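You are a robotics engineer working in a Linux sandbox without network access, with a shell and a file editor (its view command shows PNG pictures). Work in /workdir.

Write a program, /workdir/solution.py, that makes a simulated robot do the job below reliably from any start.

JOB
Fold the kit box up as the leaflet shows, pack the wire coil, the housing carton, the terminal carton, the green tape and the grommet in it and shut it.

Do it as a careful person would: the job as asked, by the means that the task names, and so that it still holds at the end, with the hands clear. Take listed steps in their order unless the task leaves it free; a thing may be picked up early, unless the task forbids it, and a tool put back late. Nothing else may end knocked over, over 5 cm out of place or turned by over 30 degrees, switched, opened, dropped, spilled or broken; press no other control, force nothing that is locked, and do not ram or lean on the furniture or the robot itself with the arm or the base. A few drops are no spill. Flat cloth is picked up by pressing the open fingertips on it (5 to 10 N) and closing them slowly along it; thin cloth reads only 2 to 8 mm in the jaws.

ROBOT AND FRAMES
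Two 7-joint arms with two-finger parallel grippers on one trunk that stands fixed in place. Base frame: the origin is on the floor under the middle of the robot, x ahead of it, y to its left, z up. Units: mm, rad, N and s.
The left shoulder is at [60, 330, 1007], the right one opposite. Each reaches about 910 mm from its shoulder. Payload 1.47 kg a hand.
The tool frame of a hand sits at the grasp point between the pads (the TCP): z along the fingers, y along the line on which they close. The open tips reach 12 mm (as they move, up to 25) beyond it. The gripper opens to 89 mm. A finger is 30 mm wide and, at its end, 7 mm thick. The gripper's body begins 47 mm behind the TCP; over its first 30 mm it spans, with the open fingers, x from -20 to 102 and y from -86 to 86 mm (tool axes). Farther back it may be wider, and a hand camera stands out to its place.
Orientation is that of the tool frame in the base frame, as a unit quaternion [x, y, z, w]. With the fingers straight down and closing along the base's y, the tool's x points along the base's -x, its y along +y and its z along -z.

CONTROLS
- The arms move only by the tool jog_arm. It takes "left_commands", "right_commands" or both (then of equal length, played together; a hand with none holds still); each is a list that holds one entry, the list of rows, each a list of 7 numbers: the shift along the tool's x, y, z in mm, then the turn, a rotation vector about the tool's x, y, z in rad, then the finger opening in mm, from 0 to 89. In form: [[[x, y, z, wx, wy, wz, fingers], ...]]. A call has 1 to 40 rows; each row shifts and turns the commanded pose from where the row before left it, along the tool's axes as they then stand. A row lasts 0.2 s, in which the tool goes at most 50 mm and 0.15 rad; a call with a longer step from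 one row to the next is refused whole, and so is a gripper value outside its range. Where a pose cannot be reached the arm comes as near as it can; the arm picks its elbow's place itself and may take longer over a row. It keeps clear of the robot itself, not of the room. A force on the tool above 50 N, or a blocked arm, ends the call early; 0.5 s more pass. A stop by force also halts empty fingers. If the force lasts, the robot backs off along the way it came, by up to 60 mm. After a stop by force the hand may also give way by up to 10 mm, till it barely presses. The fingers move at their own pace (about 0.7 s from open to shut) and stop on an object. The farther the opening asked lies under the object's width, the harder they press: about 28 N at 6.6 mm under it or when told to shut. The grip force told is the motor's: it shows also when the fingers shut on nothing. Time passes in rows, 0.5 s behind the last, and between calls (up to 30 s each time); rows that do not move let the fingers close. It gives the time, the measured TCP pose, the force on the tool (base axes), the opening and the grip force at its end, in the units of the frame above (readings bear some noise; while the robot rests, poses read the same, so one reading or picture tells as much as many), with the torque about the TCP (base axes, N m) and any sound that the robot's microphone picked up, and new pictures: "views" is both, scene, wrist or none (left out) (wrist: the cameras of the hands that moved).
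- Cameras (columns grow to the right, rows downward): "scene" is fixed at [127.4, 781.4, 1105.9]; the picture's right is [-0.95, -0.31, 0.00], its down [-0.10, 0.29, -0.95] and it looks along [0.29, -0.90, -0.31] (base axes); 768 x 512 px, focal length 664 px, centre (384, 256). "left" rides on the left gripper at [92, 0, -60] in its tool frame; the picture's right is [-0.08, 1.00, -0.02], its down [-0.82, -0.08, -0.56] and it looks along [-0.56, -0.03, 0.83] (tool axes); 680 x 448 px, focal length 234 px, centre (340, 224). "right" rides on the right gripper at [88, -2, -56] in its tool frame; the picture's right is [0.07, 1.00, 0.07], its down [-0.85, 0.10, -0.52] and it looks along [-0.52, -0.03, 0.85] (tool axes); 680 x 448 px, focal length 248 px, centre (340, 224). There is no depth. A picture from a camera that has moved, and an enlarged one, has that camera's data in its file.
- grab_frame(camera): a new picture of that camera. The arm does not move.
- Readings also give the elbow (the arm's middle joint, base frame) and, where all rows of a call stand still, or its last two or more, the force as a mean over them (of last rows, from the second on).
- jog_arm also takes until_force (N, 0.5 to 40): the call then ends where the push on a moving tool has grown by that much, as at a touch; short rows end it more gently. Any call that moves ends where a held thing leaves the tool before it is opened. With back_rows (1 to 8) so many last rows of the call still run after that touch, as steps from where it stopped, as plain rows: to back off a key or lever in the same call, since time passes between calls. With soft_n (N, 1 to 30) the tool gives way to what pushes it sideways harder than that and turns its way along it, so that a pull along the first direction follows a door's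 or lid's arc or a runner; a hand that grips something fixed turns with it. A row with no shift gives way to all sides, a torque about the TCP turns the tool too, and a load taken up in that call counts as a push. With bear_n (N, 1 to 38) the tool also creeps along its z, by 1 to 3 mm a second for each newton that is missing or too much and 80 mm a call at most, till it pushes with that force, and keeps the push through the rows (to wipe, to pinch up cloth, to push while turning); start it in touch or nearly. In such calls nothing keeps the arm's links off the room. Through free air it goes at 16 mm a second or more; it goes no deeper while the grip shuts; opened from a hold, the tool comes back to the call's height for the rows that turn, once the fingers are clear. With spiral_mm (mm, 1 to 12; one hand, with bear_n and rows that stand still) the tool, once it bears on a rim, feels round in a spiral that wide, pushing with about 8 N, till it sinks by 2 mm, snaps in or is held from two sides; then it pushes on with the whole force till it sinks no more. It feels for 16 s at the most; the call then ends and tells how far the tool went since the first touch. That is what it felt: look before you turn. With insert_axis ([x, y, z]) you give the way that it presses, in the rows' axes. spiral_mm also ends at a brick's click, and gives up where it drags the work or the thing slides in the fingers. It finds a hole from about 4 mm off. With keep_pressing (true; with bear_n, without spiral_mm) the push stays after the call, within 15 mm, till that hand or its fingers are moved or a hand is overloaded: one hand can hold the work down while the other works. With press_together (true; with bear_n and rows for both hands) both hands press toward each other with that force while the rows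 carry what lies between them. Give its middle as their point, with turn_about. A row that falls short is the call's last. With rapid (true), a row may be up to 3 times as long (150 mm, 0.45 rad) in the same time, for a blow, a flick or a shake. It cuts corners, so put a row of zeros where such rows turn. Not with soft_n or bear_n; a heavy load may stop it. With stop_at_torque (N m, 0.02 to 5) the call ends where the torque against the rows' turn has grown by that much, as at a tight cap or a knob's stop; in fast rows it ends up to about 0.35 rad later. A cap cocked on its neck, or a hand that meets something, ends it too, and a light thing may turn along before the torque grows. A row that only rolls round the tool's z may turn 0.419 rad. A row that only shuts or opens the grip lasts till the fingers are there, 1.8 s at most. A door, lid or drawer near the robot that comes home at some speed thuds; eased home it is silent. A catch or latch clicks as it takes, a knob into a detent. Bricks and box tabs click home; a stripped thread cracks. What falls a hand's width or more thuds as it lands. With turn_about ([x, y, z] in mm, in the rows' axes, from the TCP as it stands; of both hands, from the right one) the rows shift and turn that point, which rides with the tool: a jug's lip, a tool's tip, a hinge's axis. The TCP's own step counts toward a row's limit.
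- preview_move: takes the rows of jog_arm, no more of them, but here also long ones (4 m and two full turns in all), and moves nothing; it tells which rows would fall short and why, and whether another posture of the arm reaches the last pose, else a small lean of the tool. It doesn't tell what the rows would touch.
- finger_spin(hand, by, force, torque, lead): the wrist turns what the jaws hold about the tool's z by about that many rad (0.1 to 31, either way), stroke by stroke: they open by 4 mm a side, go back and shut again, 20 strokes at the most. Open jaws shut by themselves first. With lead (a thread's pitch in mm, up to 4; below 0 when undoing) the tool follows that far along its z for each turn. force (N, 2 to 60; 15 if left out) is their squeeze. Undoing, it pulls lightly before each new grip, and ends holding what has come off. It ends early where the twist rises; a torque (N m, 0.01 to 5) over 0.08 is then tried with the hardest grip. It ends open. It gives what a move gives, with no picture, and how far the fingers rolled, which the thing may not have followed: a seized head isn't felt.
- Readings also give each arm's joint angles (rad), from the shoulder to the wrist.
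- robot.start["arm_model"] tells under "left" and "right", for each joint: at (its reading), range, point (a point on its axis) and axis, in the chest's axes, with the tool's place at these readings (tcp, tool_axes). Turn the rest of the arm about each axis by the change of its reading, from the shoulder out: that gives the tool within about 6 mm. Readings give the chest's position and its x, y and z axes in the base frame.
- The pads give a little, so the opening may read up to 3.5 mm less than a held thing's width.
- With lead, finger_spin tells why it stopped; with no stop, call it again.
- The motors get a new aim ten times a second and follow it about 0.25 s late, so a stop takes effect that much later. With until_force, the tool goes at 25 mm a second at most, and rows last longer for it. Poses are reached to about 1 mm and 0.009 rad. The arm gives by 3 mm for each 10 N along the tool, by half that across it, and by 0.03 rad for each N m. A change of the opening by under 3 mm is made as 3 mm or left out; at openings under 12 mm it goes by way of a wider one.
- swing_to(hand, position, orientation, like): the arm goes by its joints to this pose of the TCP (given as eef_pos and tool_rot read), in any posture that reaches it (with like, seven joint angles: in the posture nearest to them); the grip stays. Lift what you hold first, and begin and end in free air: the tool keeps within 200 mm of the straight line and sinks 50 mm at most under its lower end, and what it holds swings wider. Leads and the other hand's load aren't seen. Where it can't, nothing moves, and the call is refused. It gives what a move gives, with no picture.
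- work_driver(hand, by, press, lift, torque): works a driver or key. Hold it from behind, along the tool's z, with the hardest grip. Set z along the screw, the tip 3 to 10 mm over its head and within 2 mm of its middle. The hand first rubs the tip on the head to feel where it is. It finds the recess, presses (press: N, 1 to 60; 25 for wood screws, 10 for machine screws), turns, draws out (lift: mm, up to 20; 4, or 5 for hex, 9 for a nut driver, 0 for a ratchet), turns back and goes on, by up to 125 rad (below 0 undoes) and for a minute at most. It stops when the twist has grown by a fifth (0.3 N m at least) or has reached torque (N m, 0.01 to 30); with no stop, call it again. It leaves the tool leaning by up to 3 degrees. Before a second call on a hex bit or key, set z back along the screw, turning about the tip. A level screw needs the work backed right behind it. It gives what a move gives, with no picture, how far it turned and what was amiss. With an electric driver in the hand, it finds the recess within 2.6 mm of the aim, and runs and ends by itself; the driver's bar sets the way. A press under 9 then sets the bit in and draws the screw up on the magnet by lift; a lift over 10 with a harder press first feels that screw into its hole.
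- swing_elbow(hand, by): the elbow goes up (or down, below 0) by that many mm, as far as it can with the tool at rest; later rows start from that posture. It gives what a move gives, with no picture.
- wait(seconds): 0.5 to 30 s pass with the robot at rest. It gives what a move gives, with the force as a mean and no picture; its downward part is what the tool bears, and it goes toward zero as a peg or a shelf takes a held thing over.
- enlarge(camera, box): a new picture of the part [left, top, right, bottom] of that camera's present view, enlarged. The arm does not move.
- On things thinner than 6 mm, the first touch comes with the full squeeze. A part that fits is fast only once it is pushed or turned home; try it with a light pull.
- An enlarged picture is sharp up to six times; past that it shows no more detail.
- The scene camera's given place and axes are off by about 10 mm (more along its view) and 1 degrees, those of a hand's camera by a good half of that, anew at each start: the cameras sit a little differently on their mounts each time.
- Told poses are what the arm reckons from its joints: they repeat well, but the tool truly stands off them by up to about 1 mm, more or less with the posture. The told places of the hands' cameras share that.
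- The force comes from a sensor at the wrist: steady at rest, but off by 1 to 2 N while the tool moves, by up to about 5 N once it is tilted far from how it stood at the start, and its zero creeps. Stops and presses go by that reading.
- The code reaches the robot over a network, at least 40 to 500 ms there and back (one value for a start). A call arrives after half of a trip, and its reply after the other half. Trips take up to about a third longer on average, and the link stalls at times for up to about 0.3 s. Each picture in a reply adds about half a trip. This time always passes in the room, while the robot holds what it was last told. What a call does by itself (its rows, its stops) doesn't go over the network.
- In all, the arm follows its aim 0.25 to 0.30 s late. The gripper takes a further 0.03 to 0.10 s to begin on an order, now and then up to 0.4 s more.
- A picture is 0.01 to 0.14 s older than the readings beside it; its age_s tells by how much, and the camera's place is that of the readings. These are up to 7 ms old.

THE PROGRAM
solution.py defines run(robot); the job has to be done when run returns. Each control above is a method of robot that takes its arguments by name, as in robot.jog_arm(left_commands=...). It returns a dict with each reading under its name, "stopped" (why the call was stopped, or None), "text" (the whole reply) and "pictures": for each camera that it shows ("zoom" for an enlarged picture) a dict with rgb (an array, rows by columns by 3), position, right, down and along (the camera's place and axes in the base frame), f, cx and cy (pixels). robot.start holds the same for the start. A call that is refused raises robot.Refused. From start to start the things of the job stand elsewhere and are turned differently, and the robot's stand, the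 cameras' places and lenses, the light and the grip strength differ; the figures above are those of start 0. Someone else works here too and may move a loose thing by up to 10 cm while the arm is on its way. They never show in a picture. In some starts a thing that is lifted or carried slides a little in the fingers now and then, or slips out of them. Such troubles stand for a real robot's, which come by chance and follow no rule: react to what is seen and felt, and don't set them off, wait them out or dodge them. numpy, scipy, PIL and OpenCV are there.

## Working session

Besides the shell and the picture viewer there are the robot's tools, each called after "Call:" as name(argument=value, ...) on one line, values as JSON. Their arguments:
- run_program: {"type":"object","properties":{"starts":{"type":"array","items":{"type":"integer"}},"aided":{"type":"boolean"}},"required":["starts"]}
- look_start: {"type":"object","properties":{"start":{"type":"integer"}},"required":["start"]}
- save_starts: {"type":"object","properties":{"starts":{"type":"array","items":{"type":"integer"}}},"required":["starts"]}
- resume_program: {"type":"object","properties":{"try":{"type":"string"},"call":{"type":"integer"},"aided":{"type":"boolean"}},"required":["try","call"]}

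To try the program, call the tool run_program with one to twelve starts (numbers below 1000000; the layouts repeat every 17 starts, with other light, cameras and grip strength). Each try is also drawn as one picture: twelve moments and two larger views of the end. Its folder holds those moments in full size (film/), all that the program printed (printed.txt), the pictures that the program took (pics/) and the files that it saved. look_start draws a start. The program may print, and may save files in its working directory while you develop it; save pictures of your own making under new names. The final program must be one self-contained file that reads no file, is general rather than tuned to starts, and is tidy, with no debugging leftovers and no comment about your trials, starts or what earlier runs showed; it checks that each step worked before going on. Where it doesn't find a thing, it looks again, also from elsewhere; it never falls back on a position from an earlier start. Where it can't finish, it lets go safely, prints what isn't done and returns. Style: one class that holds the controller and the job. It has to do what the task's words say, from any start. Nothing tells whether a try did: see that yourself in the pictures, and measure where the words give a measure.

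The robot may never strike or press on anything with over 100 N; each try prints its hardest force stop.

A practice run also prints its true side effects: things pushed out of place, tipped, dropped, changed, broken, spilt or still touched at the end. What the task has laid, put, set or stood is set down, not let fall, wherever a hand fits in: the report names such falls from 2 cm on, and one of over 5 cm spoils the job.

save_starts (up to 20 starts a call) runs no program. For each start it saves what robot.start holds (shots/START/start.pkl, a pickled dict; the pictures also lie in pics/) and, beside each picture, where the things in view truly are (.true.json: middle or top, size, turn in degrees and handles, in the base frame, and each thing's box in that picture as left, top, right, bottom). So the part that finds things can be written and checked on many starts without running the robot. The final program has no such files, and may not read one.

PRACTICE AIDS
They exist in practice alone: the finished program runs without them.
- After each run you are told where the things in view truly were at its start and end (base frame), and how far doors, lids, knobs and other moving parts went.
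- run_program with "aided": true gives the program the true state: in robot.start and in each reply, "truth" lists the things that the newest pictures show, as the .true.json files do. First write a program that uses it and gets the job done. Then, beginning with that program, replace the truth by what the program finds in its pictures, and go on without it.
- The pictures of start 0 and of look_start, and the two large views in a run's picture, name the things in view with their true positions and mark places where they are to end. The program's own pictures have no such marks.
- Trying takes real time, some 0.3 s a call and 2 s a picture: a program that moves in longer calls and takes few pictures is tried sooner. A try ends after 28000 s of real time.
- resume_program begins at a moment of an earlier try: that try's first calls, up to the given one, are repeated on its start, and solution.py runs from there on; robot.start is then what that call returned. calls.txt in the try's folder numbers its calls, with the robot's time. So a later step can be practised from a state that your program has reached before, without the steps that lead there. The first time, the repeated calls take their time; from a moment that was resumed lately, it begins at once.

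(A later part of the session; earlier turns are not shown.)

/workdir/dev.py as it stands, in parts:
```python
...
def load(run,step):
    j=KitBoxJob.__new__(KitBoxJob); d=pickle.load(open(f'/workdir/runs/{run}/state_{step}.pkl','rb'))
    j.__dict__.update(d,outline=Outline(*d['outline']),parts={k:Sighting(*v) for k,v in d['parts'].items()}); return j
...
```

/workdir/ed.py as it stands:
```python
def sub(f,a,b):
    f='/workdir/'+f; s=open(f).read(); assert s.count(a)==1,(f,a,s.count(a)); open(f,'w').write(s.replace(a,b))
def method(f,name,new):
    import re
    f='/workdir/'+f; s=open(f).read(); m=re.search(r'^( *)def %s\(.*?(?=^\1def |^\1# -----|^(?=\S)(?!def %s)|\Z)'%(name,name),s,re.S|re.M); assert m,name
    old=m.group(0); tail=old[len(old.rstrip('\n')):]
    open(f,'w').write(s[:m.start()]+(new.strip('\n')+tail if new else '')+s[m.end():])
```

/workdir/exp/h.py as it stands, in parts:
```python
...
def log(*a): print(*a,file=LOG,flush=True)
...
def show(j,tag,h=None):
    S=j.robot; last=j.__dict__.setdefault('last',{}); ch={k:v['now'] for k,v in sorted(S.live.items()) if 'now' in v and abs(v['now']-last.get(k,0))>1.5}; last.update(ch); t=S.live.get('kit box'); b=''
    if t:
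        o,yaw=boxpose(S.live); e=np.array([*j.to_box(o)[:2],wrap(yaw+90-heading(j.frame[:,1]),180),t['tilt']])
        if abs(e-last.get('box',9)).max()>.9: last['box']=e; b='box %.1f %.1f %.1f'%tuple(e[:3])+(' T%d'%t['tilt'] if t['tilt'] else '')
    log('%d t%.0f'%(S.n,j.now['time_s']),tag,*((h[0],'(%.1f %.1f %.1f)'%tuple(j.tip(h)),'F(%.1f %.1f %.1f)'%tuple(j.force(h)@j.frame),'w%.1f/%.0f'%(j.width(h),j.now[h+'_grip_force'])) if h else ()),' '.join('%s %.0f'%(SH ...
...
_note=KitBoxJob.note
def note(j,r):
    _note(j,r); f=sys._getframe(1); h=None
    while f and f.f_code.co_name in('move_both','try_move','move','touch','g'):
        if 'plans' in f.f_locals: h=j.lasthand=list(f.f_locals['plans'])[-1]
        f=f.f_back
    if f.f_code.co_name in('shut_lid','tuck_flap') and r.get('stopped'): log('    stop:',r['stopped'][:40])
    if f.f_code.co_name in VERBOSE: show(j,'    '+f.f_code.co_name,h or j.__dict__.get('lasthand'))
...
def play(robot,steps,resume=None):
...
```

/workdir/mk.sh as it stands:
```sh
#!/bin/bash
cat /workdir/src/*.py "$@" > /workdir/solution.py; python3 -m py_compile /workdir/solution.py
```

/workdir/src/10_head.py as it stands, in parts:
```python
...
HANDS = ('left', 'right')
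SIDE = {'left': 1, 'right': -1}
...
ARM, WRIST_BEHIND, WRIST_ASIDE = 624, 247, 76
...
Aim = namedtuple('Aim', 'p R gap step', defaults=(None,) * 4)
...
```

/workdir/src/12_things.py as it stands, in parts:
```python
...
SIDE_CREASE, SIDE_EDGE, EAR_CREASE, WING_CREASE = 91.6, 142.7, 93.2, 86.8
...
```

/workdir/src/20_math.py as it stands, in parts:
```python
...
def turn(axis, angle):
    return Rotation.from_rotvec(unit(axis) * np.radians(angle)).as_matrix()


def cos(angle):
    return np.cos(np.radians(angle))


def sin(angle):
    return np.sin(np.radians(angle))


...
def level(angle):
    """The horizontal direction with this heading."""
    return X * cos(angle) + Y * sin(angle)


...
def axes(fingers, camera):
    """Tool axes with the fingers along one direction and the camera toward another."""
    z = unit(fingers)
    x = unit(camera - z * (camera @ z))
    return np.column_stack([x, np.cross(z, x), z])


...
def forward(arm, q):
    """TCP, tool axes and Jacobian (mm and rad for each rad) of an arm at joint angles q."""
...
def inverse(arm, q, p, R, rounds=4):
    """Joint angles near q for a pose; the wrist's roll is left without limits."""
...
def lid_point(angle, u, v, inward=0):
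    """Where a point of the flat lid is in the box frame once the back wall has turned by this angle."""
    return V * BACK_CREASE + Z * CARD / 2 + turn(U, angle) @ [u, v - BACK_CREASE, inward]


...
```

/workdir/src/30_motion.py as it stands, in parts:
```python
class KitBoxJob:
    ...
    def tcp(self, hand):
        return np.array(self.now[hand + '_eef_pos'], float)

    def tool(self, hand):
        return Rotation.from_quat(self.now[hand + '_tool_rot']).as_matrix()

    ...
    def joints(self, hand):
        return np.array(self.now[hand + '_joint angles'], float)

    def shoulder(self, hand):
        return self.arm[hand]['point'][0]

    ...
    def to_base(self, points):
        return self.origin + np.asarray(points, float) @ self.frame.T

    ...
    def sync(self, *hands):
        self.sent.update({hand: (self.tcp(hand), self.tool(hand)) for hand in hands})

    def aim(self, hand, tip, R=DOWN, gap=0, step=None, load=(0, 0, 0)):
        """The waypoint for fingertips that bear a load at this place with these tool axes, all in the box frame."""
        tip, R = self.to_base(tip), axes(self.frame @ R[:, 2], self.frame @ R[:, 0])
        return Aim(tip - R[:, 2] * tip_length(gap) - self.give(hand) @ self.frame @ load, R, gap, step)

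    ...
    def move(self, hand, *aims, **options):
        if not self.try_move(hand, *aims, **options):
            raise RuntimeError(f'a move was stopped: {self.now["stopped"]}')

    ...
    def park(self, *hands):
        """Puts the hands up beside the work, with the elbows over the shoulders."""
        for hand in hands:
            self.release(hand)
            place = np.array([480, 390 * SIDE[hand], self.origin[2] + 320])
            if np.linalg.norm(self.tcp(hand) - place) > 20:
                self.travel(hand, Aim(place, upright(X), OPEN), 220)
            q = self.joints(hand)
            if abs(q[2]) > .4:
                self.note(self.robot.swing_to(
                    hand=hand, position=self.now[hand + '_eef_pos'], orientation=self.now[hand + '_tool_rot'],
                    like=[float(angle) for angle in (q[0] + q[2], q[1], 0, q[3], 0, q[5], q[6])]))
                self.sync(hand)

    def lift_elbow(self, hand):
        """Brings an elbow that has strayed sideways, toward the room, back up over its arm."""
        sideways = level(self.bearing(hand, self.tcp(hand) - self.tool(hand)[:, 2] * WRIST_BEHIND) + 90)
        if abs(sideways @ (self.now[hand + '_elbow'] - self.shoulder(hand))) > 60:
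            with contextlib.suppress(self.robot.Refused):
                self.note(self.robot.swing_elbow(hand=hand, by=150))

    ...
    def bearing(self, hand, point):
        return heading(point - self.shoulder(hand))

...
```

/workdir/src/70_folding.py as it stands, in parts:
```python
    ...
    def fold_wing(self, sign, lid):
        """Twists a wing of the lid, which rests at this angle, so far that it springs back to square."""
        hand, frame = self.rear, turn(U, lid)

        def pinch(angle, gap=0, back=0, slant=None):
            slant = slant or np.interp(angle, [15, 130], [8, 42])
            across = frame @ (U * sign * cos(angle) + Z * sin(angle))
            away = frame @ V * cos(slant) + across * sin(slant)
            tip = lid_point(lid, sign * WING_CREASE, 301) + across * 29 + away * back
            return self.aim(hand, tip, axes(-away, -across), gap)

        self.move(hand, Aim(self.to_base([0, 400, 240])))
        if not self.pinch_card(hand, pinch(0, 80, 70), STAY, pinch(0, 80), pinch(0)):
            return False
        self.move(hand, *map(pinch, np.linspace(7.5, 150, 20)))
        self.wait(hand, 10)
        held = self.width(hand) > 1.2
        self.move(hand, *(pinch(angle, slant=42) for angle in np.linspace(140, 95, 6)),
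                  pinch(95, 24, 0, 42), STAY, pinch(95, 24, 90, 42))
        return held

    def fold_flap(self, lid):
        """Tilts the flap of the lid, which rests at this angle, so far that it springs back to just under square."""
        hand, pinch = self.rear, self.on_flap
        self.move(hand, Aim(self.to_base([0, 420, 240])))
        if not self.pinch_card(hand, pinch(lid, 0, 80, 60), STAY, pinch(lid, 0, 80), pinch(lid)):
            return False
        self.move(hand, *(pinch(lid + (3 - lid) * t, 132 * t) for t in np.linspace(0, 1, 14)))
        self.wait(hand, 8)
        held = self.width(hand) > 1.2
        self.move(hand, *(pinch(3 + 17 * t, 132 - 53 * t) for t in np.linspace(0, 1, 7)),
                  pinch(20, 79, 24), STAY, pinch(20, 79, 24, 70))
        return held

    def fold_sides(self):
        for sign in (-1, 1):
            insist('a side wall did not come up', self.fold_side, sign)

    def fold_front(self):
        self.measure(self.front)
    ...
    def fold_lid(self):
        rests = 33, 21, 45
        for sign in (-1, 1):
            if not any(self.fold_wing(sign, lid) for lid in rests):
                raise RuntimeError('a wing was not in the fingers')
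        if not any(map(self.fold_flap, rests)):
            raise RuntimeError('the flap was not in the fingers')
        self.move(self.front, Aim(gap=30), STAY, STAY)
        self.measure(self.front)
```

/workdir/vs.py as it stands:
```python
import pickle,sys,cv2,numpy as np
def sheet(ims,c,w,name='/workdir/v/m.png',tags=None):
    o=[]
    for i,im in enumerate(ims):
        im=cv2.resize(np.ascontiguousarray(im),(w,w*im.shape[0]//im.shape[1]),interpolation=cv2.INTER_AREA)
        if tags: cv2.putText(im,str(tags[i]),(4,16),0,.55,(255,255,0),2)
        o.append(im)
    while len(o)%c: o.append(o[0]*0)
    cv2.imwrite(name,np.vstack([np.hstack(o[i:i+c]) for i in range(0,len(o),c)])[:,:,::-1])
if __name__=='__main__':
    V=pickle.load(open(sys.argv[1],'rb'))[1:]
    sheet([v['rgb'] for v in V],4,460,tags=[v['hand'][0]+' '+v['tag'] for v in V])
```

```bash
cd /workdir && for r in runs/078_start* runs/075_start*; do echo $r; grep -h " elbow\|swing_elbow" $r/log.txt | cut -c1-130 | head -14; done; tail -qn1 runs/{063_start47,065_start64,071_start81,071_start98}/printed.txt
```

```text
runs/078_start1000
runs/078_start1001
   swing_elbow 213 {'hand': 'left', 'by': 150} time_s: 521.9 left_eef_pos: [517.3, -66.2, 843.5] left_tool_rot: [0.719, -0.695, 0.
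   elbow 268 right [295.9, -451.9, 1142.0] [-0.6  1.   0.7  1.3 -0.6  1.1 -2. ] [710.1, -434.5, 806.8]
   elbow 269 right [302.8, -453.9, 1127.1] [-0.6  1.   0.7  1.3 -0.7  1.1 -2. ] [710.9, -434.0, 771.1]
   elbow 270 right [302.8, -453.9, 1127.1] [-0.6  1.   0.7  1.3 -0.7  1.1 -2. ] [710.7, -434.2, 771.0]
runs/078_start38
   swing_elbow 218 {'hand': 'right', 'by': 150} time_s: 539.8 left_eef_pos: [481.3, 389.7, 1069.2] left_tool_rot: [1.0, -0.001, 0.
runs/078_start46
   elbow 173 left [202.9, 462.1, 1232.0] [-1.   0.7  1.6  2.6  0.9 -0.5  0. ] [525.5, 143.4, 876.9]
   elbow 174 left [202.9, 462.1, 1232.0] [-1.   0.7  1.6  2.6  0.9 -0.5  0. ] [525.4, 143.1, 877.3]
   swing_elbow 215 {'hand': 'left', 'by': 150} time_s: 503.3 left_eef_pos: [515.3, -79.9, 834.4] left_tool_rot: [-0.7, 0.714, 0.00
runs/078_start56
   elbow 157 left [25.0, 463.8, 1269.8] [ 1.  -0.6 -0.9  3.   1.4  0.5 -0.9] [341.4, 149.8, 865.7]
   swing_elbow 189 {'hand': 'right', 'by': 150} time_s: 439.6 left_eef_pos: [481.4, 389.9, 1061.4] left_tool_rot: [1.0, -0.002, -0
runs/078_start64
   elbow 174 right [210.2, -475.9, 1219.2] [-1.   0.8  1.6  2.5  1.1 -0.5 -0.2] [551.1, -165.1, 885.7]
   elbow 175 right [210.1, -475.8, 1218.2] [-1.   0.8  1.6  2.5  1.1 -0.5 -0.2] [551.1, -165.0, 885.9]
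   elbow 177 right [233.1, -487.9, 1190.1] [-1.   0.9  1.6  1.6  2.4 -1.4 -1. ] [499.6, -309.8, 985.3]
   elbow 178 right [242.0, -532.9, 1126.1] [-1.   1.2  1.8  1.7  2.4 -1.3 -1.5] [498.8, -288.0, 963.9]
   elbow 179 right [242.0, -532.9, 1126.1] [-1.   1.2  1.8  1.7  2.4 -1.3 -1.5] [498.9, -288.0, 963.9]
runs/078_start75
runs/078_start96
   elbow 118 right [169.1, -510.9, 1216.8] [-1.3  0.8  1.5  2.5 -0.8  0.6  0.8] [427.2, -163.0, 812.4]
   elbow 119 right [174.1, -504.9, 1219.0] [-1.2  0.7  1.4  2.5 -0.8  0.6  0.8] [427.6, -158.2, 809.1]
   elbow 120 right [179.2, -502.0, 1218.1] [-1.2  0.7  1.4  2.5 -0.8  0.5  0.9] [427.4, -155.0, 803.1]
   elbow 121 right [183.9, -500.0, 1217.0] [-1.2  0.7  1.4  2.5 -0.8  0.5  0.9] [427.2, -154.1, 795.4]
   elbow 122 right [189.0, -499.1, 1215.9] [-1.2  0.7  1.3  2.5 -0.8  0.5  0.9] [427.3, -155.1, 788.3]
   elbow 123 right [194.0, -481.0, 1226.2] [-1.1  0.7  1.3  2.5 -0.8  0.5  0.9] [427.3, -155.3, 783.3]
   elbow 124 right [199.0, -464.0, 1234.0] [-1.   0.6  1.3  2.5 -0.8  0.6  0.9] [426.8, -154.9, 779.5]
   elbow 132 right [142.1, -494.0, 1241.0] [-1.4  0.7  2.1  2.5 -0.8  1.   0.6] [386.5, -100.5, 937.4]
   elbow 133 right [141.8, -494.0, 1241.9] [-1.4  0.7  2.1  2.5 -0.8  1.   0.6] [386.6, -100.6, 937.3]
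   elbow 153 right [174.9, -506.1, 1218.0] [-1.2  0.7  1.3  2.6 -0.8  0.5  0.8] [427.5, -174.4, 787.9]
   elbow 154 right [174.9, -506.1, 1218.0] [-1.2  0.7  1.3  2.6 -0.8  0.5  0.8] [427.5, -174.2, 787.7]
   elbow 176 right [139.2, -492.1, 1244.0] [-1.4  0.7  2.1  2.5 -0.8  1.   0.6] [386.6, -100.5, 937.3]
   elbow 177 right [139.0, -493.0, 1244.0] [-1.4  0.7  2.1  2.5 -0.8  1.   0.6] [386.7, -100.7, 937.2]
   elbow 179 right [135.1, -528.9, 1214.9] [-1.5  0.7  1.4  2.  -1.2  0.7  0.8] [643.0, -472.9, 916.9]
runs/075_start1000
runs/075_start1001
   swing_elbow 248 {'hand': 'left', 'by': 150} time_s: 583.7 left_eef_pos: [519.0, -68.5, 842.4] left_tool_rot: [0.723, -0.691, 0.
survey:34 lay_out:74 fold_sides:110 fold_front:149 fold_back:173 fold_lid:193 pack:291 elbow -461
survey:33 lay_out:72 fold_sides:108 fold_front:147 fold_back:176 fold_lid:196 pack:278 shut:315 let_go:318 elbow -385
survey:33 lay_out:59 fold_sides:93 fold_front:132 fold_back:156 fold_lid:176 pack:260 shut:284 let_go:287 elbow -418@164
survey:33 lay_out:74 fold_sides:106 fold_front:145 fold_back:169 fold_lid:189 pack:275 shut:298 let_go:301 elbow -408@0
```

```bash
cd /workdir && cat > t34.py <<'E'
from dev import *
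def pinch(j,sign,lid,angle,gap=0,back=0,slant=None,S=42):
    frame=turn(U,lid); slant = slant or np.interp(angle, [15, 130], [8, S])
    across = frame @ (U * sign * cos(angle) + Z * sin(angle))
    away = frame @ V * cos(slant) + across * sin(slant)
    tip = lid_point(lid, sign * WING_CREASE, 301) + across * 29 + away * back
    return j.aim(j.rear, tip, axes(-away, -across), gap)
def ik3(arm,q,a,q3):
    def f(x):
        t,R,_=forward(arm,np.r_[x[:2],q3,x[2:]]); return np.r_[(t-a.p)/300,Rotation.from_matrix(R@a.R.T).as_rotvec()]
    r=optimize.least_squares(f,np.r_[q[:2],q[3:]]); return np.r_[r.x[:2],q3,r.x[2:]],r.cost
if __name__=='__main__':
  for run in('078_start64','078_start46','071_start81','078_start75','078_start1000'):
    j=load(run,'fold_back'); arm=j.arm[j.rear]; q=j.joints(j.rear); print(run)
    for ang in range(0,151,10):
        a=pinch(j,1,33,ang); q=inverse(arm,q,a.p,a.R,30)
        J=forward(arm,q)[2]/np.array([300,300,300,1,1,1])[:,None]
        if ang%30==0: print('  ',ang,q.round(1),np.linalg.svd(J)[1][-1].round(2))
E
python3 t34.py
```

```text
078_start64
   0 [-0.1  0.7 -0.   1.6  1.   1.4  2.5] 0.37
   30 [-0.1  0.6  0.   1.6  0.9  1.3  2.1] 0.36
   60 [0.  0.5 0.  1.6 0.7 1.2 1.8] 0.36
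   90 [0.1 0.3 0.1 1.9 0.6 0.9 1.4] 0.39
   120 [0.2 0.1 0.1 2.3 0.6 0.4 1. ] 0.24
   150 [ 0.1  0.1  0.3  2.3  2.   0.2 -0.7] 0.14
078_start46
   0 [-0.4  0.7  0.4  1.7  0.8  1.2 -3.7] 0.37
   30 [-0.4  0.6  0.5  1.7  0.7  1.2 -4.1] 0.36
   60 [-0.3  0.5  0.5  1.8  0.5  1.1 -4.4] 0.35
   90 [-0.3  0.3  0.6  2.   0.4  0.8 -4.8] 0.35
   120 [-0.4  0.1  0.7  2.4  0.6  0.3 -5.2] 0.2
   150 [-0.5  0.1  0.9  2.4  2.2  0.2 -7.2] 0.11
071_start81
   0 [-0.   0.7  0.   1.5  1.   1.4  2.6] 0.33
   30 [-0.   0.7  0.1  1.4  0.8  1.4  2.2] 0.32
   60 [0.1 0.6 0.1 1.5 0.7 1.3 1.8] 0.32
   90 [0.1 0.4 0.1 1.8 0.5 1.  1.4] 0.37
   120 [0.2 0.2 0.2 2.2 0.6 0.4 1. ] 0.25
   150 [-0.   0.2  0.5  2.3  1.9  0.2 -0.7] 0.13
078_start75
   0 [-0.   1.  -0.1  1.   1.   1.6  2.6] 0.22
   30 [-0.   1.  -0.1  1.   0.9  1.6  2.2] 0.21
   60 [ 0.1  0.8 -0.1  1.2  0.7  1.5  1.7] 0.24
   90 [ 0.2  0.5 -0.1  1.6  0.6  1.1  1.2] 0.34
   120 [ 0.3  0.3 -0.1  2.   0.7  0.6  0.7] 0.32
   150 [ 0.   0.2  0.2  2.2  1.6  0.4 -0.6] 0.21
078_start1000
   0 [ 0.3  0.6 -0.5  1.8  1.2  1.5  2.4] 0.4
   30 [ 0.3  0.6 -0.5  1.7  1.1  1.4  2. ] 0.38
   60 [ 0.5  0.5 -0.5  1.8  0.9  1.3  1.6] 0.38
   90 [ 0.6  0.3 -0.5  2.   0.7  0.9  1.3] 0.4
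   120 [ 0.8  0.  -0.4  2.4  0.7  0.3  1. ] 0.19
   150 [ 0.8  0.  -0.3  2.4  2.2  0.2 -0.9] 0.14
```

```bash
cd /workdir && cat > t35.py <<'E'
from t34 import *
for run in('078_start64','078_start46','078_start96','078_start1000'):
  j=load(run,'fold_back'); arm=j.arm[j.rear]
  for S in (42,34,26):
    for lid in (33,25):
      q=j.joints(j.rear); o=[]
      for ang in range(0,151,10):
        a=pinch(j,1,33+(lid-33)*ang/150,ang,S=S); q=inverse(arm,q,a.p,a.R,30)
        if ang>=110: o.append((q[4],q[5]))
      print(run,S,lid,np.array(o)[:,1].round(2),np.array(o)[:,0].round(1))
E
python3 t35.py
```

```text
078_start64 42 33 [0.59 0.39 0.19 0.12 0.18] [0.6 0.6 0.8 1.5 2. ]
078_start64 42 25 [0.59 0.41 0.26 0.28 0.41] [0.8 0.9 1.3 1.8 2.1]
078_start64 34 33 [0.66 0.51 0.37 0.33 0.37] [0.7 0.8 1.  1.4 1.7]
078_start64 34 25 [0.69 0.56 0.47 0.48 0.56] [0.9 1.1 1.3 1.6 1.8]
078_start64 26 33 [0.75 0.65 0.56 0.54 0.56] [0.9 0.9 1.1 1.3 1.5]
078_start64 26 25 [0.8  0.72 0.66 0.67 0.72] [1.  1.1 1.3 1.4 1.6]
078_start46 42 33 [0.52 0.33 0.14 0.06 0.16] [0.5 0.6 0.9 1.6 2.2]
078_start46 42 25 [0.5  0.33 0.17 0.18 0.34] [0.7 0.9 1.3 1.9 2.2]
078_start46 34 33 [0.57 0.44 0.31 0.28 0.33] [0.6 0.8 1.  1.4 1.7]
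078_start46 34 25 [0.58 0.46 0.36 0.36 0.43] [0.8 1.  1.3 1.6 1.8]
078_start46 26 33 [0.65 0.56 0.48 0.46 0.48] [0.7 0.9 1.1 1.3 1.5]
078_start46 26 25 [0.66 0.58 0.51 0.51 0.53] [0.9 1.  1.2 1.4 1.5]
078_start96 42 33 [0.59 0.41 0.23 0.19 0.28] [0.6 0.7 1.  1.6 2. ]
078_start96 42 25 [0.63 0.48 0.36 0.4  0.54] [0.9 1.  1.4 1.8 2. ]
078_start96 34 33 [0.7  0.56 0.44 0.42 0.47] [0.8 0.9 1.1 1.4 1.6]
078_start96 34 25 [0.76 0.65 0.57 0.61 0.7 ] [1.  1.1 1.3 1.6 1.7]
078_start96 26 33 [0.81 0.72 0.64 0.64 0.67] [0.9 1.  1.1 1.3 1.4]
078_start96 26 25 [0.89 0.82 0.77 0.8  0.86] [1.  1.1 1.3 1.4 1.5]
078_start1000 42 33 [0.54 0.34 0.13 0.08 0.17] [0.7 0.7 0.9 1.7 2.2]
078_start1000 42 25 [0.57 0.38 0.24 0.28 0.43] [0.9 1.1 1.5 2.  2.3]
078_start1000 34 33 [0.63 0.47 0.32 0.29 0.34] [0.9 0.9 1.2 1.5 1.8]
078_start1000 34 25 [0.69 0.55 0.45 0.48 0.58] [1.1 1.2 1.5 1.8 2. ]
078_start1000 26 33 [0.74 0.63 0.53 0.51 0.53] [1.  1.1 1.2 1.4 1.6]
078_start1000 26 25 [0.82 0.73 0.67 0.69 0.76] [1.2 1.3 1.4 1.6 1.8]
```

```bash
cd /workdir && cp -r src old/src_078 && cat > /tmp/e.py <<'E'
from ed import *
f='src/70_folding.py'
sub(f,'''        """Twists a wing of the lid, which rests at this angle, so far that it springs back to square."""
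        hand, frame = self.rear, turn(U, lid)

        def pinch(angle, gap=0, back=0, slant=None):
            slant = slant or np.interp(angle, [15, 130], [8, 42])
            across = frame @ (U * sign * cos(angle) + Z * sin(angle))
            away = frame @ V * cos(slant) + across * sin(slant)
            tip = lid_point(lid, sign * WING_CREASE, 301) + across * 29 + away * back
''','''        """Twists a wing of the lid, which rests at this angle, so far that it springs back to square.

        The lid dips along with the far wing, which keeps the hand from lining up with the forearm.
        """
        hand = self.rear

        def pinch(angle, gap=0, back=0, slant=None):
            slant = slant or np.interp(angle, [15, 130], [8, 42])
            dipped = lid - np.interp(angle, [95, 130], [0, 14]) * (sign > 0)
            across = turn(U, dipped) @ (U * sign * cos(angle) + Z * sin(angle))
            away = turn(U, dipped) @ V * cos(slant) + across * sin(slant)
            tip = lid_point(dipped, sign * WING_CREASE, 301) + across * 29 + away * back
''')
E
PYTHONPATH=/workdir python3 /tmp/e.py
cat > exp/w.py <<'E'
_n2=KitBoxJob.note
def n2(j,r):
    _note(j,r); show(j,'  ',j.rear); log('        ',j.joints(j.rear),j.now[j.rear+'_elbow'])
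KitBoxJob.note=n2
def run(robot):
    play(robot,['fold_lid'],resume='/workdir/runs/078_start64/state_fold_back.pkl')
E
./mk.sh exp/h.py exp/w.py
```

```text
(no output)
```

Call:
resume_program(try="078_start64", call=166, aided=true)

```text
start 64: the program ran to its end; ended at 453 s after 23 calls; force stops 0; side effects: none; picture: runs/079_start64/film.png
truly, at the start (base frame, mm): kit box middle [620.0, 151.0, 746.0], turned 174.0 degrees; wire coil middle [725.0, -274.0, 753.0]; kit box inside top [619.0, 150.0, 747.0], turned 174.0 degrees; housing carton middle [430.0, 286.0, 759.0], turned -70.0 degrees; terminal carton middle [598.0, 488.0, 757.0], turned -14.0 degrees; green tape middle [662.0, -431.0, 753.0], turned 104.0 degrees; grommet middle [540.0, -267.0, 758.0], turned -113.0 degrees; kit box right lid wing middle [487.0, -79.0, 746.0], turned to 0.0 degrees (shut 90.0, open 0.0); kit box right side middle [503.0, 164.0, 746.0], turned to 0.0 degrees (shut 90.0, open 0.0); kit box right front ear middle [516.0, 285.0, 746.0], turned to -0.0 degrees (shut 90.0, open 0.0); kit box lid flap middle [582.0, -199.0, 746.0], turned to 0.0 degrees (shut 90.0, open 0.0); kit box lid middle [594.0, -87.0, 746.0], turned to 0.0 degrees (shut 90.0, open 0.0); kit box right back ear middle [490.0, 43.0, 746.0], turned to 0.0 degrees (shut 90.0, open 0.0); kit box front wall middle [633.0, 273.0, 746.0], turned to -0.0 degrees (shut 90.0, open 0.0); kit box back wall middle [607.0, 30.0, 746.0], turned to -0.0 degrees (shut 90.0, open 0.0); kit box wall top middle [636.0, 302.0, 746.0], turned to -0.0 degrees (shut 90.0, open 0.0)
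truly, at the end (base frame, mm): kit box middle [509.0, 111.0, 746.0], turned 179.0 degrees; wire coil middle [725.0, -274.0, 753.0]; kit box inside top [509.0, 109.0, 747.0], turned 179.0 degrees; housing carton middle [445.0, 415.0, 759.0], turned -70.0 degrees; terminal carton middle [598.0, 488.0, 757.0], turned -14.0 degrees; green tape middle [662.0, -431.0, 753.0], turned 104.0 degrees; grommet middle [519.0, -335.0, 758.0], turned -114.0 degrees; kit box wall top middle [510.0, 204.0, 797.0], turned to 91.9 degrees (shut 90.0, open 0.0); kit box right side middle [417.0, 113.0, 771.0], turned to 89.7 degrees (shut 90.0, open 0.0); kit box inner wall middle [510.0, 201.0, 771.0], turned to 87.3 degrees (shut 90.0, open 0.0); kit box front wall middle [510.0, 208.0, 771.0], turned to 89.5 degrees (shut 90.0, open 0.0); kit box right back ear middle [444.0, 17.0, 771.0], turned to 87.0 degrees (shut 90.0, open 0.0); kit box left side middle [600.0, 109.0, 771.0], turned to 89.6 degrees (shut 90.0, open 0.0); kit box left back ear middle [570.0, 15.0, 771.0], turned to 86.6 degrees (shut 90.0, open 0.0); kit box back wall middle [506.0, -11.0, 750.0], turned to 9.5 degrees (shut 90.0, open 0.0); kit box right lid wing middle [416.0, -126.0, 787.0], turned to 88.0 degrees (shut 90.0, open 0.0)
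truly, parts that move: kit box right lid wing turns from 90 (shut) to 0 (open) degrees: 0 at the start, -0.1 to 147.9 on the way, 88 at the end; kit box right side turns from 90 (shut) to 0 (open) degrees: 0 at the start, 0 to 148.1 on the way, 89.7 at the end; kit box right front ear turns from 90 (shut) to 0 (open) degrees: -0 at the start, -34.1 to 152.9 on the way, 89.6 at the end; kit box lid flap turns from 90 (shut) to 0 (open) degrees: 0 at the start, -30.6 to 131.2 on the way, 77.3 at the end; kit box lid turns from 90 (shut) to 0 (open) degrees: 0 at the start, -1.6 to 11.4 on the way, -1.3 at the end; kit box right back ear turns from 90 (shut) to 0 (open) degrees: 0 at the start, -34 to 155.2 on the way, 87 at the end; kit box front wall turns from 90 (shut) to 0 (open) degrees: -0 at the start, -0 to 90.7 on the way, 89.5 at the end; kit box back wall turns from 90 (shut) to 0 (open) degrees: -0 at the start, -0 to 9.5 on the way, 9.5 at the end
fold_lid:189 elbow -408@174
```

```bash
cd /workdir && grep -v "elbow" runs/079_start64/log.txt | cut -c1-140 | sed -n 9,38p
```

```text
170 t386    r (-60.5 262.7 124.6) F(-1.2 2.0 3.0) w3.1/25  
         [-0.4  0.5  0.6  1.9  0.3  1.4  2.4] [226.0, -371.0, 1251.1]
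170 t386   wait  -1.21 2.29 2.98 r (-60.5 262.7 124.6) F(-1.2 2.0 3.0) w3.1/25  
171 t391    r (-78.4 276.5 223.6) F(0.3 -0.3 -0.4) w24.1/0 flap -15 rw 88 box 0.9 -0.8 0.2
         [-0.4 -0.4  0.6  2.3  0.5  1.2  1.6] [16.9, -278.0, 1297.1]
172 t393    r (-1.0 393.4 216.9) F(0.1 -0.0 0.0) w24.1/0  
         [-0.5 -0.1  0.5  2.1  0.3  1.2  1.5] [94.1, -321.0, 1302.8]
173 t398    r (117.0 267.0 114.2) F(-0.7 -0.2 0.7) w2.8/25  
         [-0.4  0.7  0.4  1.6  0.8  1.2  2.6] [275.0, -399.9, 1201.0]
174 t403    r (62.7 286.7 81.7) F(1.2 4.2 2.0) w3.1/25 lw 148 flap -31 box -0.2 -2.2 -0.4
         [-0.9  0.4  1.1  2.4  2.1  0.3 -1.1] [180.0, -407.9, 1268.1]
175 t413    r (62.4 286.9 81.4) F(1.2 4.2 2.0) w3.1/25  box -0.0 -2.2 -0.5 T1
         [-0.9  0.4  1.1  2.4  2.1  0.3 -1.1] [178.8, -406.9, 1269.1]
175 t413   wait  1.19 4.33 1.97 r (62.4 286.9 81.4) F(1.2 4.2 2.0) w3.1/25  
176 t418    r (79.3 276.1 224.1) F(0.6 -0.2 -0.1) w24.1/0 lw 88 flap -15 box 0.9 -1.0 0.1
         [-0.3  0.2  0.5  1.9  0.2  1.   1.7] [153.7, -330.8, 1290.2]
177 t419    r (1.6 414.4 216.8) F(0.5 -0.0 0.3) w24.1/0  
         [-0.5 -0.2  0.4  2.2  0.4  1.1  1.3] [69.9, -315.0, 1304.1]
178 t423    r (0.7 306.8 138.2) F(0.0 0.9 0.4) w0.0/21 lid -1 
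         [-0.4  0.2  0.3  2.2  1.   1.2 -0.8] [164.1, -359.9, 1284.1]
179 t425    r (0.3 356.8 170.9) F(-0.1 0.9 0.6) w79.5/0  
         [-0.5  0.2  0.2  2.2  1.   1.3 -0.8] [152.0, -364.0, 1288.0]
180 t426    r (0.6 407.3 232.7) F(0.9 0.7 0.7) w79.5/0  
         [-0.5  0.1  0.1  2.1  0.9  1.5 -0.7] [135.0, -366.0, 1293.1]
181 t428    r (1.3 329.8 91.7) F(-0.3 1.3 1.0) w2.8/25 flap -0 
         [-0.5  0.5  0.3  2.2  1.1  1.3 -1. ] [218.1, -406.0, 1248.1]
182 t434    r (2.0 318.3 26.5) F(0.3 -3.3 0.5) w2.8/25 flap 131 
         [ 0.5  0.6  0.1  1.9 -0.7  1.3  1. ] [239.7, -229.9, 1222.1]
183 t443    r (1.6 318.2 26.4) F(0.4 -3.4 0.2) w2.8/24  
         [ 0.5  0.6  0.1  1.9 -0.7  1.3  1. ] [239.7, -229.9, 1222.1]
```

```bash
cd /workdir && cat > /tmp/e.py <<'E'
from ed import *
f='src/70_folding.py'
sub(f,"np.interp(angle, [95, 130], [0, 14])","np.interp(angle, [30, 95], [0, 14])")
sub(f,'''        self.move(hand, Aim(self.to_base([0, 420, 240])))
''','''        self.move(hand, Aim(self.to_base([0, 420, 240])))
        if self.joints(hand)[5] < 0:
            self.untwist(hand)
''')
sub(f,'''        rests = 33, 21, 45
        for sign in (-1, 1):
            if not any(self.fold_wing(sign, lid) for lid in rests):
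                raise RuntimeError('a wing was not in the fingers')
        if not any(map(self.fold_flap, rests)):''','''        for sign in (-1, 1):
            if not any(self.fold_wing(sign, lid) for lid in (33, 21, 45)):
                raise RuntimeError('a wing was not in the fingers')
        if not any(self.fold_flap(lid) for lid in (22, 33, 14)):''')
f='src/30_motion.py'
sub(f,'''            q = self.joints(hand)
            if abs(q[2]) > .4:
                self.note(self.robot.swing_to(
                    hand=hand, position=self.now[hand + '_eef_pos'], orientation=self.now[hand + '_tool_rot'],
                    like=[float(angle) for angle in (q[0] + q[2], q[1], 0, q[3], 0, q[5], q[6])]))
                self.sync(hand)
''','''            if abs(self.joints(hand)[2]) > .4:
                self.untwist(hand)

    def untwist(self, hand):
        """Swings an arm in free air into its plain posture, with the elbow on top and the wrist bent down."""
        q = self.joints(hand)
        self.note(self.robot.swing_to(
            hand=hand, position=self.now[hand + '_eef_pos'], orientation=self.now[hand + '_tool_rot'],
            like=[float(angle) for angle in (q[0] + q[2], q[1], 0, q[3], 0, abs(q[5]), q[6])]))
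        self.sync(hand)
''')
E
PYTHONPATH=/workdir python3 /tmp/e.py
cat > exp/w.py <<'E'
def n2(j,r):
    _note(j,r); t=j.robot.live.get('kit box lid'); show(j,'%s %s L%s'%(j.joints(j.rear),round(j.now[j.rear+'_elbow'][1]),t and round(np.degrees(np.arcsin((t['centre'][2]-j.origin[2]-1.4)/143)))),j.rear)
KitBoxJob.note=n2
def flap(j):
    j.sync(*HANDS); j.gap[j.rear]=24; j.fold_flap(33)
def run(robot):
    play(robot,['fold_lid' if robot.start['time_s']<380 else flap],resume='/workdir/runs/078_start64/state_fold_back.pkl')
E
./mk.sh exp/h.py exp/w.py
```

```text
(no output)
```

Call:
resume_program(try="078_start64", call=166, aided=true)

```text
start 64: the program ran to its end; ended at 402 s after 8 calls; force stops 0; side effects: kit box front is still touched; kit box inner is still touched; kit box left dust is still touched; picture: runs/080_start64/film.png
truly, at the start (base frame, mm): kit box middle [620.0, 151.0, 746.0], turned 174.0 degrees; wire coil middle [725.0, -274.0, 753.0]; kit box inside top [619.0, 150.0, 747.0], turned 174.0 degrees; housing carton middle [430.0, 286.0, 759.0], turned -70.0 degrees; terminal carton middle [598.0, 488.0, 757.0], turned -14.0 degrees; green tape middle [662.0, -431.0, 753.0], turned 104.0 degrees; grommet middle [540.0, -267.0, 758.0], turned -113.0 degrees; kit box right lid wing middle [487.0, -79.0, 746.0], turned to 0.0 degrees (shut 90.0, open 0.0); kit box right side middle [503.0, 164.0, 746.0], turned to 0.0 degrees (shut 90.0, open 0.0); kit box right front ear middle [516.0, 285.0, 746.0], turned to -0.0 degrees (shut 90.0, open 0.0); kit box lid flap middle [582.0, -199.0, 746.0], turned to 0.0 degrees (shut 90.0, open 0.0); kit box lid middle [594.0, -87.0, 746.0], turned to 0.0 degrees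 (shut 90.0, open 0.0); kit box right back ear middle [490.0, 43.0, 746.0], turned to 0.0 degrees (shut 90.0, open 0.0); kit box front wall middle [633.0, 273.0, 746.0], turned to -0.0 degrees (shut 90.0, open 0.0); kit box back wall middle [607.0, 30.0, 746.0], turned to -0.0 degrees (shut 90.0, open 0.0); kit box wall top middle [636.0, 302.0, 746.0], turned to -0.0 degrees (shut 90.0, open 0.0)
truly, at the end (base frame, mm): kit box middle [508.0, 111.0, 746.0], turned 179.0 degrees; wire coil middle [725.0, -274.0, 753.0]; kit box inside top [508.0, 109.0, 748.0], turned 179.0 degrees; housing carton middle [445.0, 415.0, 759.0], turned -70.0 degrees; terminal carton middle [598.0, 488.0, 757.0], turned -14.0 degrees; kit box front wall middle [510.0, 207.0, 773.0], turned to 90.0 degrees (shut 90.0, open 0.0); kit box inner wall middle [510.0, 200.0, 772.0], turned to 87.3 degrees (shut 90.0, open 0.0); kit box wall top middle [510.0, 203.0, 798.0], turned to 93.3 degrees (shut 90.0, open 0.0); kit box left front ear middle [572.0, 202.0, 773.0], turned to 89.6 degrees (shut 90.0, open 0.0); kit box lid flap middle [500.0, -227.0, 828.0], turned to -14.9 degrees (shut 90.0, open 0.0); kit box left lid wing middle [574.0, -120.0, 808.0], turned to 137.8 degrees (shut 90.0, open 0.0); kit box lid middle [502.0, -120.0, 794.0], turned to 1.6 degrees (shut 90.0, open 0.0); kit box right side middle [416.0, 113.0, 772.0], turned to 89.7 degrees (shut 90.0, open 0.0); kit box left side middle [600.0, 108.0, 772.0], turned to 89.7 degrees (shut 90.0, open 0.0); kit box right lid wing middle [415.0, -114.0, 814.0], turned to 88.0 degrees (shut 90.0, open 0.0); kit box right back ear middle [442.0, 17.0, 771.0], turned to 86.9 degrees (shut 90.0, open 0.0)
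truly, parts that move: kit box right lid wing turns from 90 (shut) to 0 (open) degrees: 0 at the start, 0 to 147.9 on the way, 88 at the end; kit box right side turns from 90 (shut) to 0 (open) degrees: 0 at the start, 0 to 89.7 on the way, 89.7 at the end; kit box right front ear turns from 90 (shut) to 0 (open) degrees: -0 at the start, -0 to -0 on the way, -0 at the end; kit box lid flap turns from 90 (shut) to 0 (open) degrees: 0 at the start, -30.1 to 0 on the way, -14.9 at the end; kit box lid turns from 90 (shut) to 0 (open) degrees: 0 at the start, -1.1 to 4.2 on the way, 1.6 at the end; kit box right back ear turns from 90 (shut) to 0 (open) degrees: 0 at the start, 0 to 87.2 on the way, 86.9 at the end; kit box front wall turns from 90 (shut) to 0 (open) degrees: -0 at the start, -0 to 90 on the way, 90 at the end; kit box back wall turns from 90 (shut) to 0 (open) degrees: -0 at the start, -0 to 34.9 on the way, 33.4 at the end
FAILED 174 RuntimeError('a move was stopped: stopped in row 20 (right hand): the arm was blocked (forearm on something outside); the commanded pose is now the measured one') ['fold_lid', '<genexpr>', 'fold_wing', 'move']
elbow -505@174
```

Call:
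resume_program(try="078_start64", call=176, aided=true)

```text
start 64: the program ran to its end; ended at 443 s after 6 calls; force stops 0; side effects: kit box front is still touched; kit box inner is still touched; picture: runs/081_start64/film.png
truly, at the start (base frame, mm): kit box middle [620.0, 151.0, 746.0], turned 174.0 degrees; wire coil middle [725.0, -274.0, 753.0]; kit box inside top [619.0, 150.0, 747.0], turned 174.0 degrees; housing carton middle [430.0, 286.0, 759.0], turned -70.0 degrees; terminal carton middle [598.0, 488.0, 757.0], turned -14.0 degrees; green tape middle [662.0, -431.0, 753.0], turned 104.0 degrees; grommet middle [540.0, -267.0, 758.0], turned -113.0 degrees; kit box right lid wing middle [487.0, -79.0, 746.0], turned to 0.0 degrees (shut 90.0, open 0.0); kit box right side middle [503.0, 164.0, 746.0], turned to 0.0 degrees (shut 90.0, open 0.0); kit box right front ear middle [516.0, 285.0, 746.0], turned to -0.0 degrees (shut 90.0, open 0.0); kit box lid flap middle [582.0, -199.0, 746.0], turned to 0.0 degrees (shut 90.0, open 0.0); kit box lid middle [594.0, -87.0, 746.0], turned to 0.0 degrees (shut 90.0, open 0.0); kit box right back ear middle [490.0, 43.0, 746.0], turned to 0.0 degrees (shut 90.0, open 0.0); kit box front wall middle [633.0, 273.0, 746.0], turned to -0.0 degrees (shut 90.0, open 0.0); kit box back wall middle [607.0, 30.0, 746.0], turned to -0.0 degrees (shut 90.0, open 0.0); kit box wall top middle [636.0, 302.0, 746.0], turned to -0.0 degrees (shut 90.0, open 0.0)
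truly, at the end (base frame, mm): kit box middle [508.0, 110.0, 746.0], turned 179.0 degrees; wire coil middle [725.0, -274.0, 753.0]; kit box inside top [508.0, 109.0, 747.0], turned 179.0 degrees; housing carton middle [445.0, 415.0, 759.0], turned -70.0 degrees; terminal carton middle [598.0, 488.0, 757.0], turned -14.0 degrees; green tape middle [662.0, -431.0, 753.0], turned 104.0 degrees; grommet middle [519.0, -335.0, 758.0], turned -114.0 degrees; kit box front wall middle [510.0, 207.0, 772.0], turned to 89.5 degrees (shut 90.0, open 0.0); kit box inner wall middle [510.0, 201.0, 772.0], turned to 87.3 degrees (shut 90.0, open 0.0); kit box wall top middle [510.0, 204.0, 797.0], turned to 93.2 degrees (shut 90.0, open 0.0); kit box left front ear middle [573.0, 203.0, 772.0], turned to 89.6 degrees (shut 90.0, open 0.0); kit box right side middle [417.0, 112.0, 772.0], turned to 89.7 degrees (shut 90.0, open 0.0); kit box left side middle [600.0, 109.0, 772.0], turned to 89.6 degrees (shut 90.0, open 0.0); kit box lid flap middle [502.0, -220.0, 799.0], turned to 77.7 degrees (shut 90.0, open 0.0); kit box lid middle [504.0, -127.0, 766.0], turned to -1.4 degrees (shut 90.0, open 0.0); kit box right lid wing middle [416.0, -126.0, 786.0], turned to 88.0 degrees (shut 90.0, open 0.0)
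truly, parts that move: kit box right lid wing turns from 90 (shut) to 0 (open) degrees: 0 at the start, 0 to 147.9 on the way, 88 at the end; kit box right side turns from 90 (shut) to 0 (open) degrees: 0 at the start, 0 to 89.7 on the way, 89.7 at the end; kit box right front ear turns from 90 (shut) to 0 (open) degrees: -0 at the start, -0 to -0 on the way, -0 at the end; kit box lid flap turns from 90 (shut) to 0 (open) degrees: 0 at the start, -30.1 to 131.8 on the way, 77.7 at the end; kit box lid turns from 90 (shut) to 0 (open) degrees: 0 at the start, -1.4 to 4.2 on the way, -1.4 at the end; kit box right back ear turns from 90 (shut) to 0 (open) degrees: 0 at the start, 0 to 87.2 on the way, 87 at the end; kit box front wall turns from 90 (shut) to 0 (open) degrees: -0 at the start, -0 to 90 on the way, 89.5 at the end; kit box back wall turns from 90 (shut) to 0 (open) degrees: -0 at the start, -0 to 34.9 on the way, 3.9 at the end
flap:172 elbow -489@167
```

```bash
cd /workdir && grep -v "elbow\| wait" runs/080_start64/log.txt | cut -c1-170 | sed -n 7,17p; echo;  grep -v "elbow\| wait" runs/081_start64/log.txt | cut -c1-170 | head -12
```

```text
172 t392 [-0.6 -0.1  0.5  2.1  0.3  1.2  1.5] -322 L32 r (-0.4 394.4 216.5) F(0.3 0.2 0.4) w24.1/0  
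173 t396 [-0.4  0.7  0.4  1.6  0.8  1.2  2.6] -400 L33 r (117.1 268.0 113.6) F(-1.0 -0.1 0.0) w2.8/25  
   ! 174 stopped in row 20 (right hand): the arm was blocked (forearm on something outside); the commanded pose is now the measured one None
174 t402 [-1.1  0.8  1.5  2.4  1.2 -0.3 -0.2] -505 L20 r (66.3 285.3 89.0) F(0.4 4.4 1.6) w3.1/25 lw 138 lid 2 
Traceback (most recent call last):
  File "solution.py", line 1479, in play
    (getattr(j,s) if isinstance(s,str) else lambda:s(j))(); name=s if isinstance(s,str) else s.__name__
    ~~~~~~~~~~~~~~~~~~~~~~~~~~~~~~~~~~~~~~~~~~~~~~~~~~~~^^
  File "solution.py", line 1257, in fold_lid
    if not any(self.fold_wing(sign, lid) for lid in (33, 21, 45)):
           ~~~^^^^^^^^^^^^^^^^^^^^^^^^^^^^^^^^^^^^^^^^^^^^^^^^^^^

166 t416 [-0.3  1.   1.4  0.9  2.3 -1.5 -0.9] -348 L33 r (79.4 276.6 223.3) F(0.3 0.4 -0.4) w24.1/0 lw 89 lid -1 flap -15 
167 t418 [-1.   0.9  1.6  1.6  2.4 -1.4 -1. ] -489 L33 r (1.3 413.4 216.9) F(0.2 0.4 0.2) w24.1/0 BW 34 
168 t423 [ 1.5  0.7 -1.9  2.1  0.9  1.5  0.8] -158 L32 r (1.3 413.5 216.4) F(-0.1 0.2 0.4) w24.1/0  
169 t428 [ 0.8  0.4 -1.1  2.2  1.3  1.5 -0.9] -264 L33 r (-0.0 305.9 138.4) F(-0.4 1.0 0.2) w3.1/25 flap -0 rw 88 
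170 t431 [ 1.6  1.1 -1.2  1.9  0.4  1.2  0.3] -55 L3 r (-0.5 319.0 25.6) F(0.6 -3.0 0.7) w2.8/25 BW 4 flap 132 
171 t440 [ 1.6  1.1 -1.2  1.9  0.4  1.2  0.3] -55 L3 r (-0.7 318.7 25.3) F(1.0 -3.5 0.0) w3.1/25  
172 t443 [ 1.8  0.6 -1.6  2.   0.5  1.2  0. ] -162 L8 r (-0.4 302.5 166.6) F(0.8 -0.6 -0.3) w24.1/0 flap 78 
172 t443 == flap  
```

```bash
cd /workdir && cp old/src_078/{70_folding,30_motion}.py src/ && cat > /tmp/e.py <<'E'
from ed import *
f='src/70_folding.py'
sub(f,'''        self.move(hand, *map(pinch, np.linspace(7.5, 150, 20)))
''','''        for stage in np.split(np.linspace(7.5, 150, 20), [13, 15, 17]):
            self.lift_elbow(hand, 25)
            self.move(hand, *map(pinch, stage))
''')
f='src/30_motion.py'
method(f,'lift_elbow','''    def lift_elbow(self, hand, slack=60):
        """Brings an elbow that has strayed outward, toward the room, back up over its arm."""
        outward = level(self.bearing(hand, self.tcp(hand) - self.tool(hand)[:, 2] * WRIST_BEHIND) + 90 * SIDE[hand])
        if outward @ (self.now[hand + '_elbow'] - self.shoulder(hand)) > slack:
            with contextlib.suppress(self.robot.Refused):
                self.note(self.robot.swing_elbow(hand=hand, by=150))
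''')
E
PYTHONPATH=/workdir python3 /tmp/e.py
cat > exp/w.py <<'E'
def stray(j,hand):
    return level(j.bearing(hand, j.tcp(hand) - j.tool(hand)[:, 2] * WRIST_BEHIND) + 90 * SIDE[hand])@ (j.now[hand + '_elbow'] - j.shoulder(hand))
def n2(j,r):
    _note(j,r); show(j,'%s y%.0f s%.0f'%(j.joints(j.rear),j.now[j.rear+'_elbow'][1],stray(j,j.rear)),j.rear)
KitBoxJob.note=n2
def wings(j):
    j.fold_wing(-1,33); j.fold_wing(1,33)
import glob
def run(robot):
    for f in glob.glob('/workdir/runs/07[18]*/state_fold_back.pkl'):
        if abs(pickle.load(open(f,'rb'))['now']['time_s']-robot.start['time_s'])<.06: play(robot,[wings],resume=f); break
E
./mk.sh exp/h.py exp/w.py
```

```text
(no output)
```

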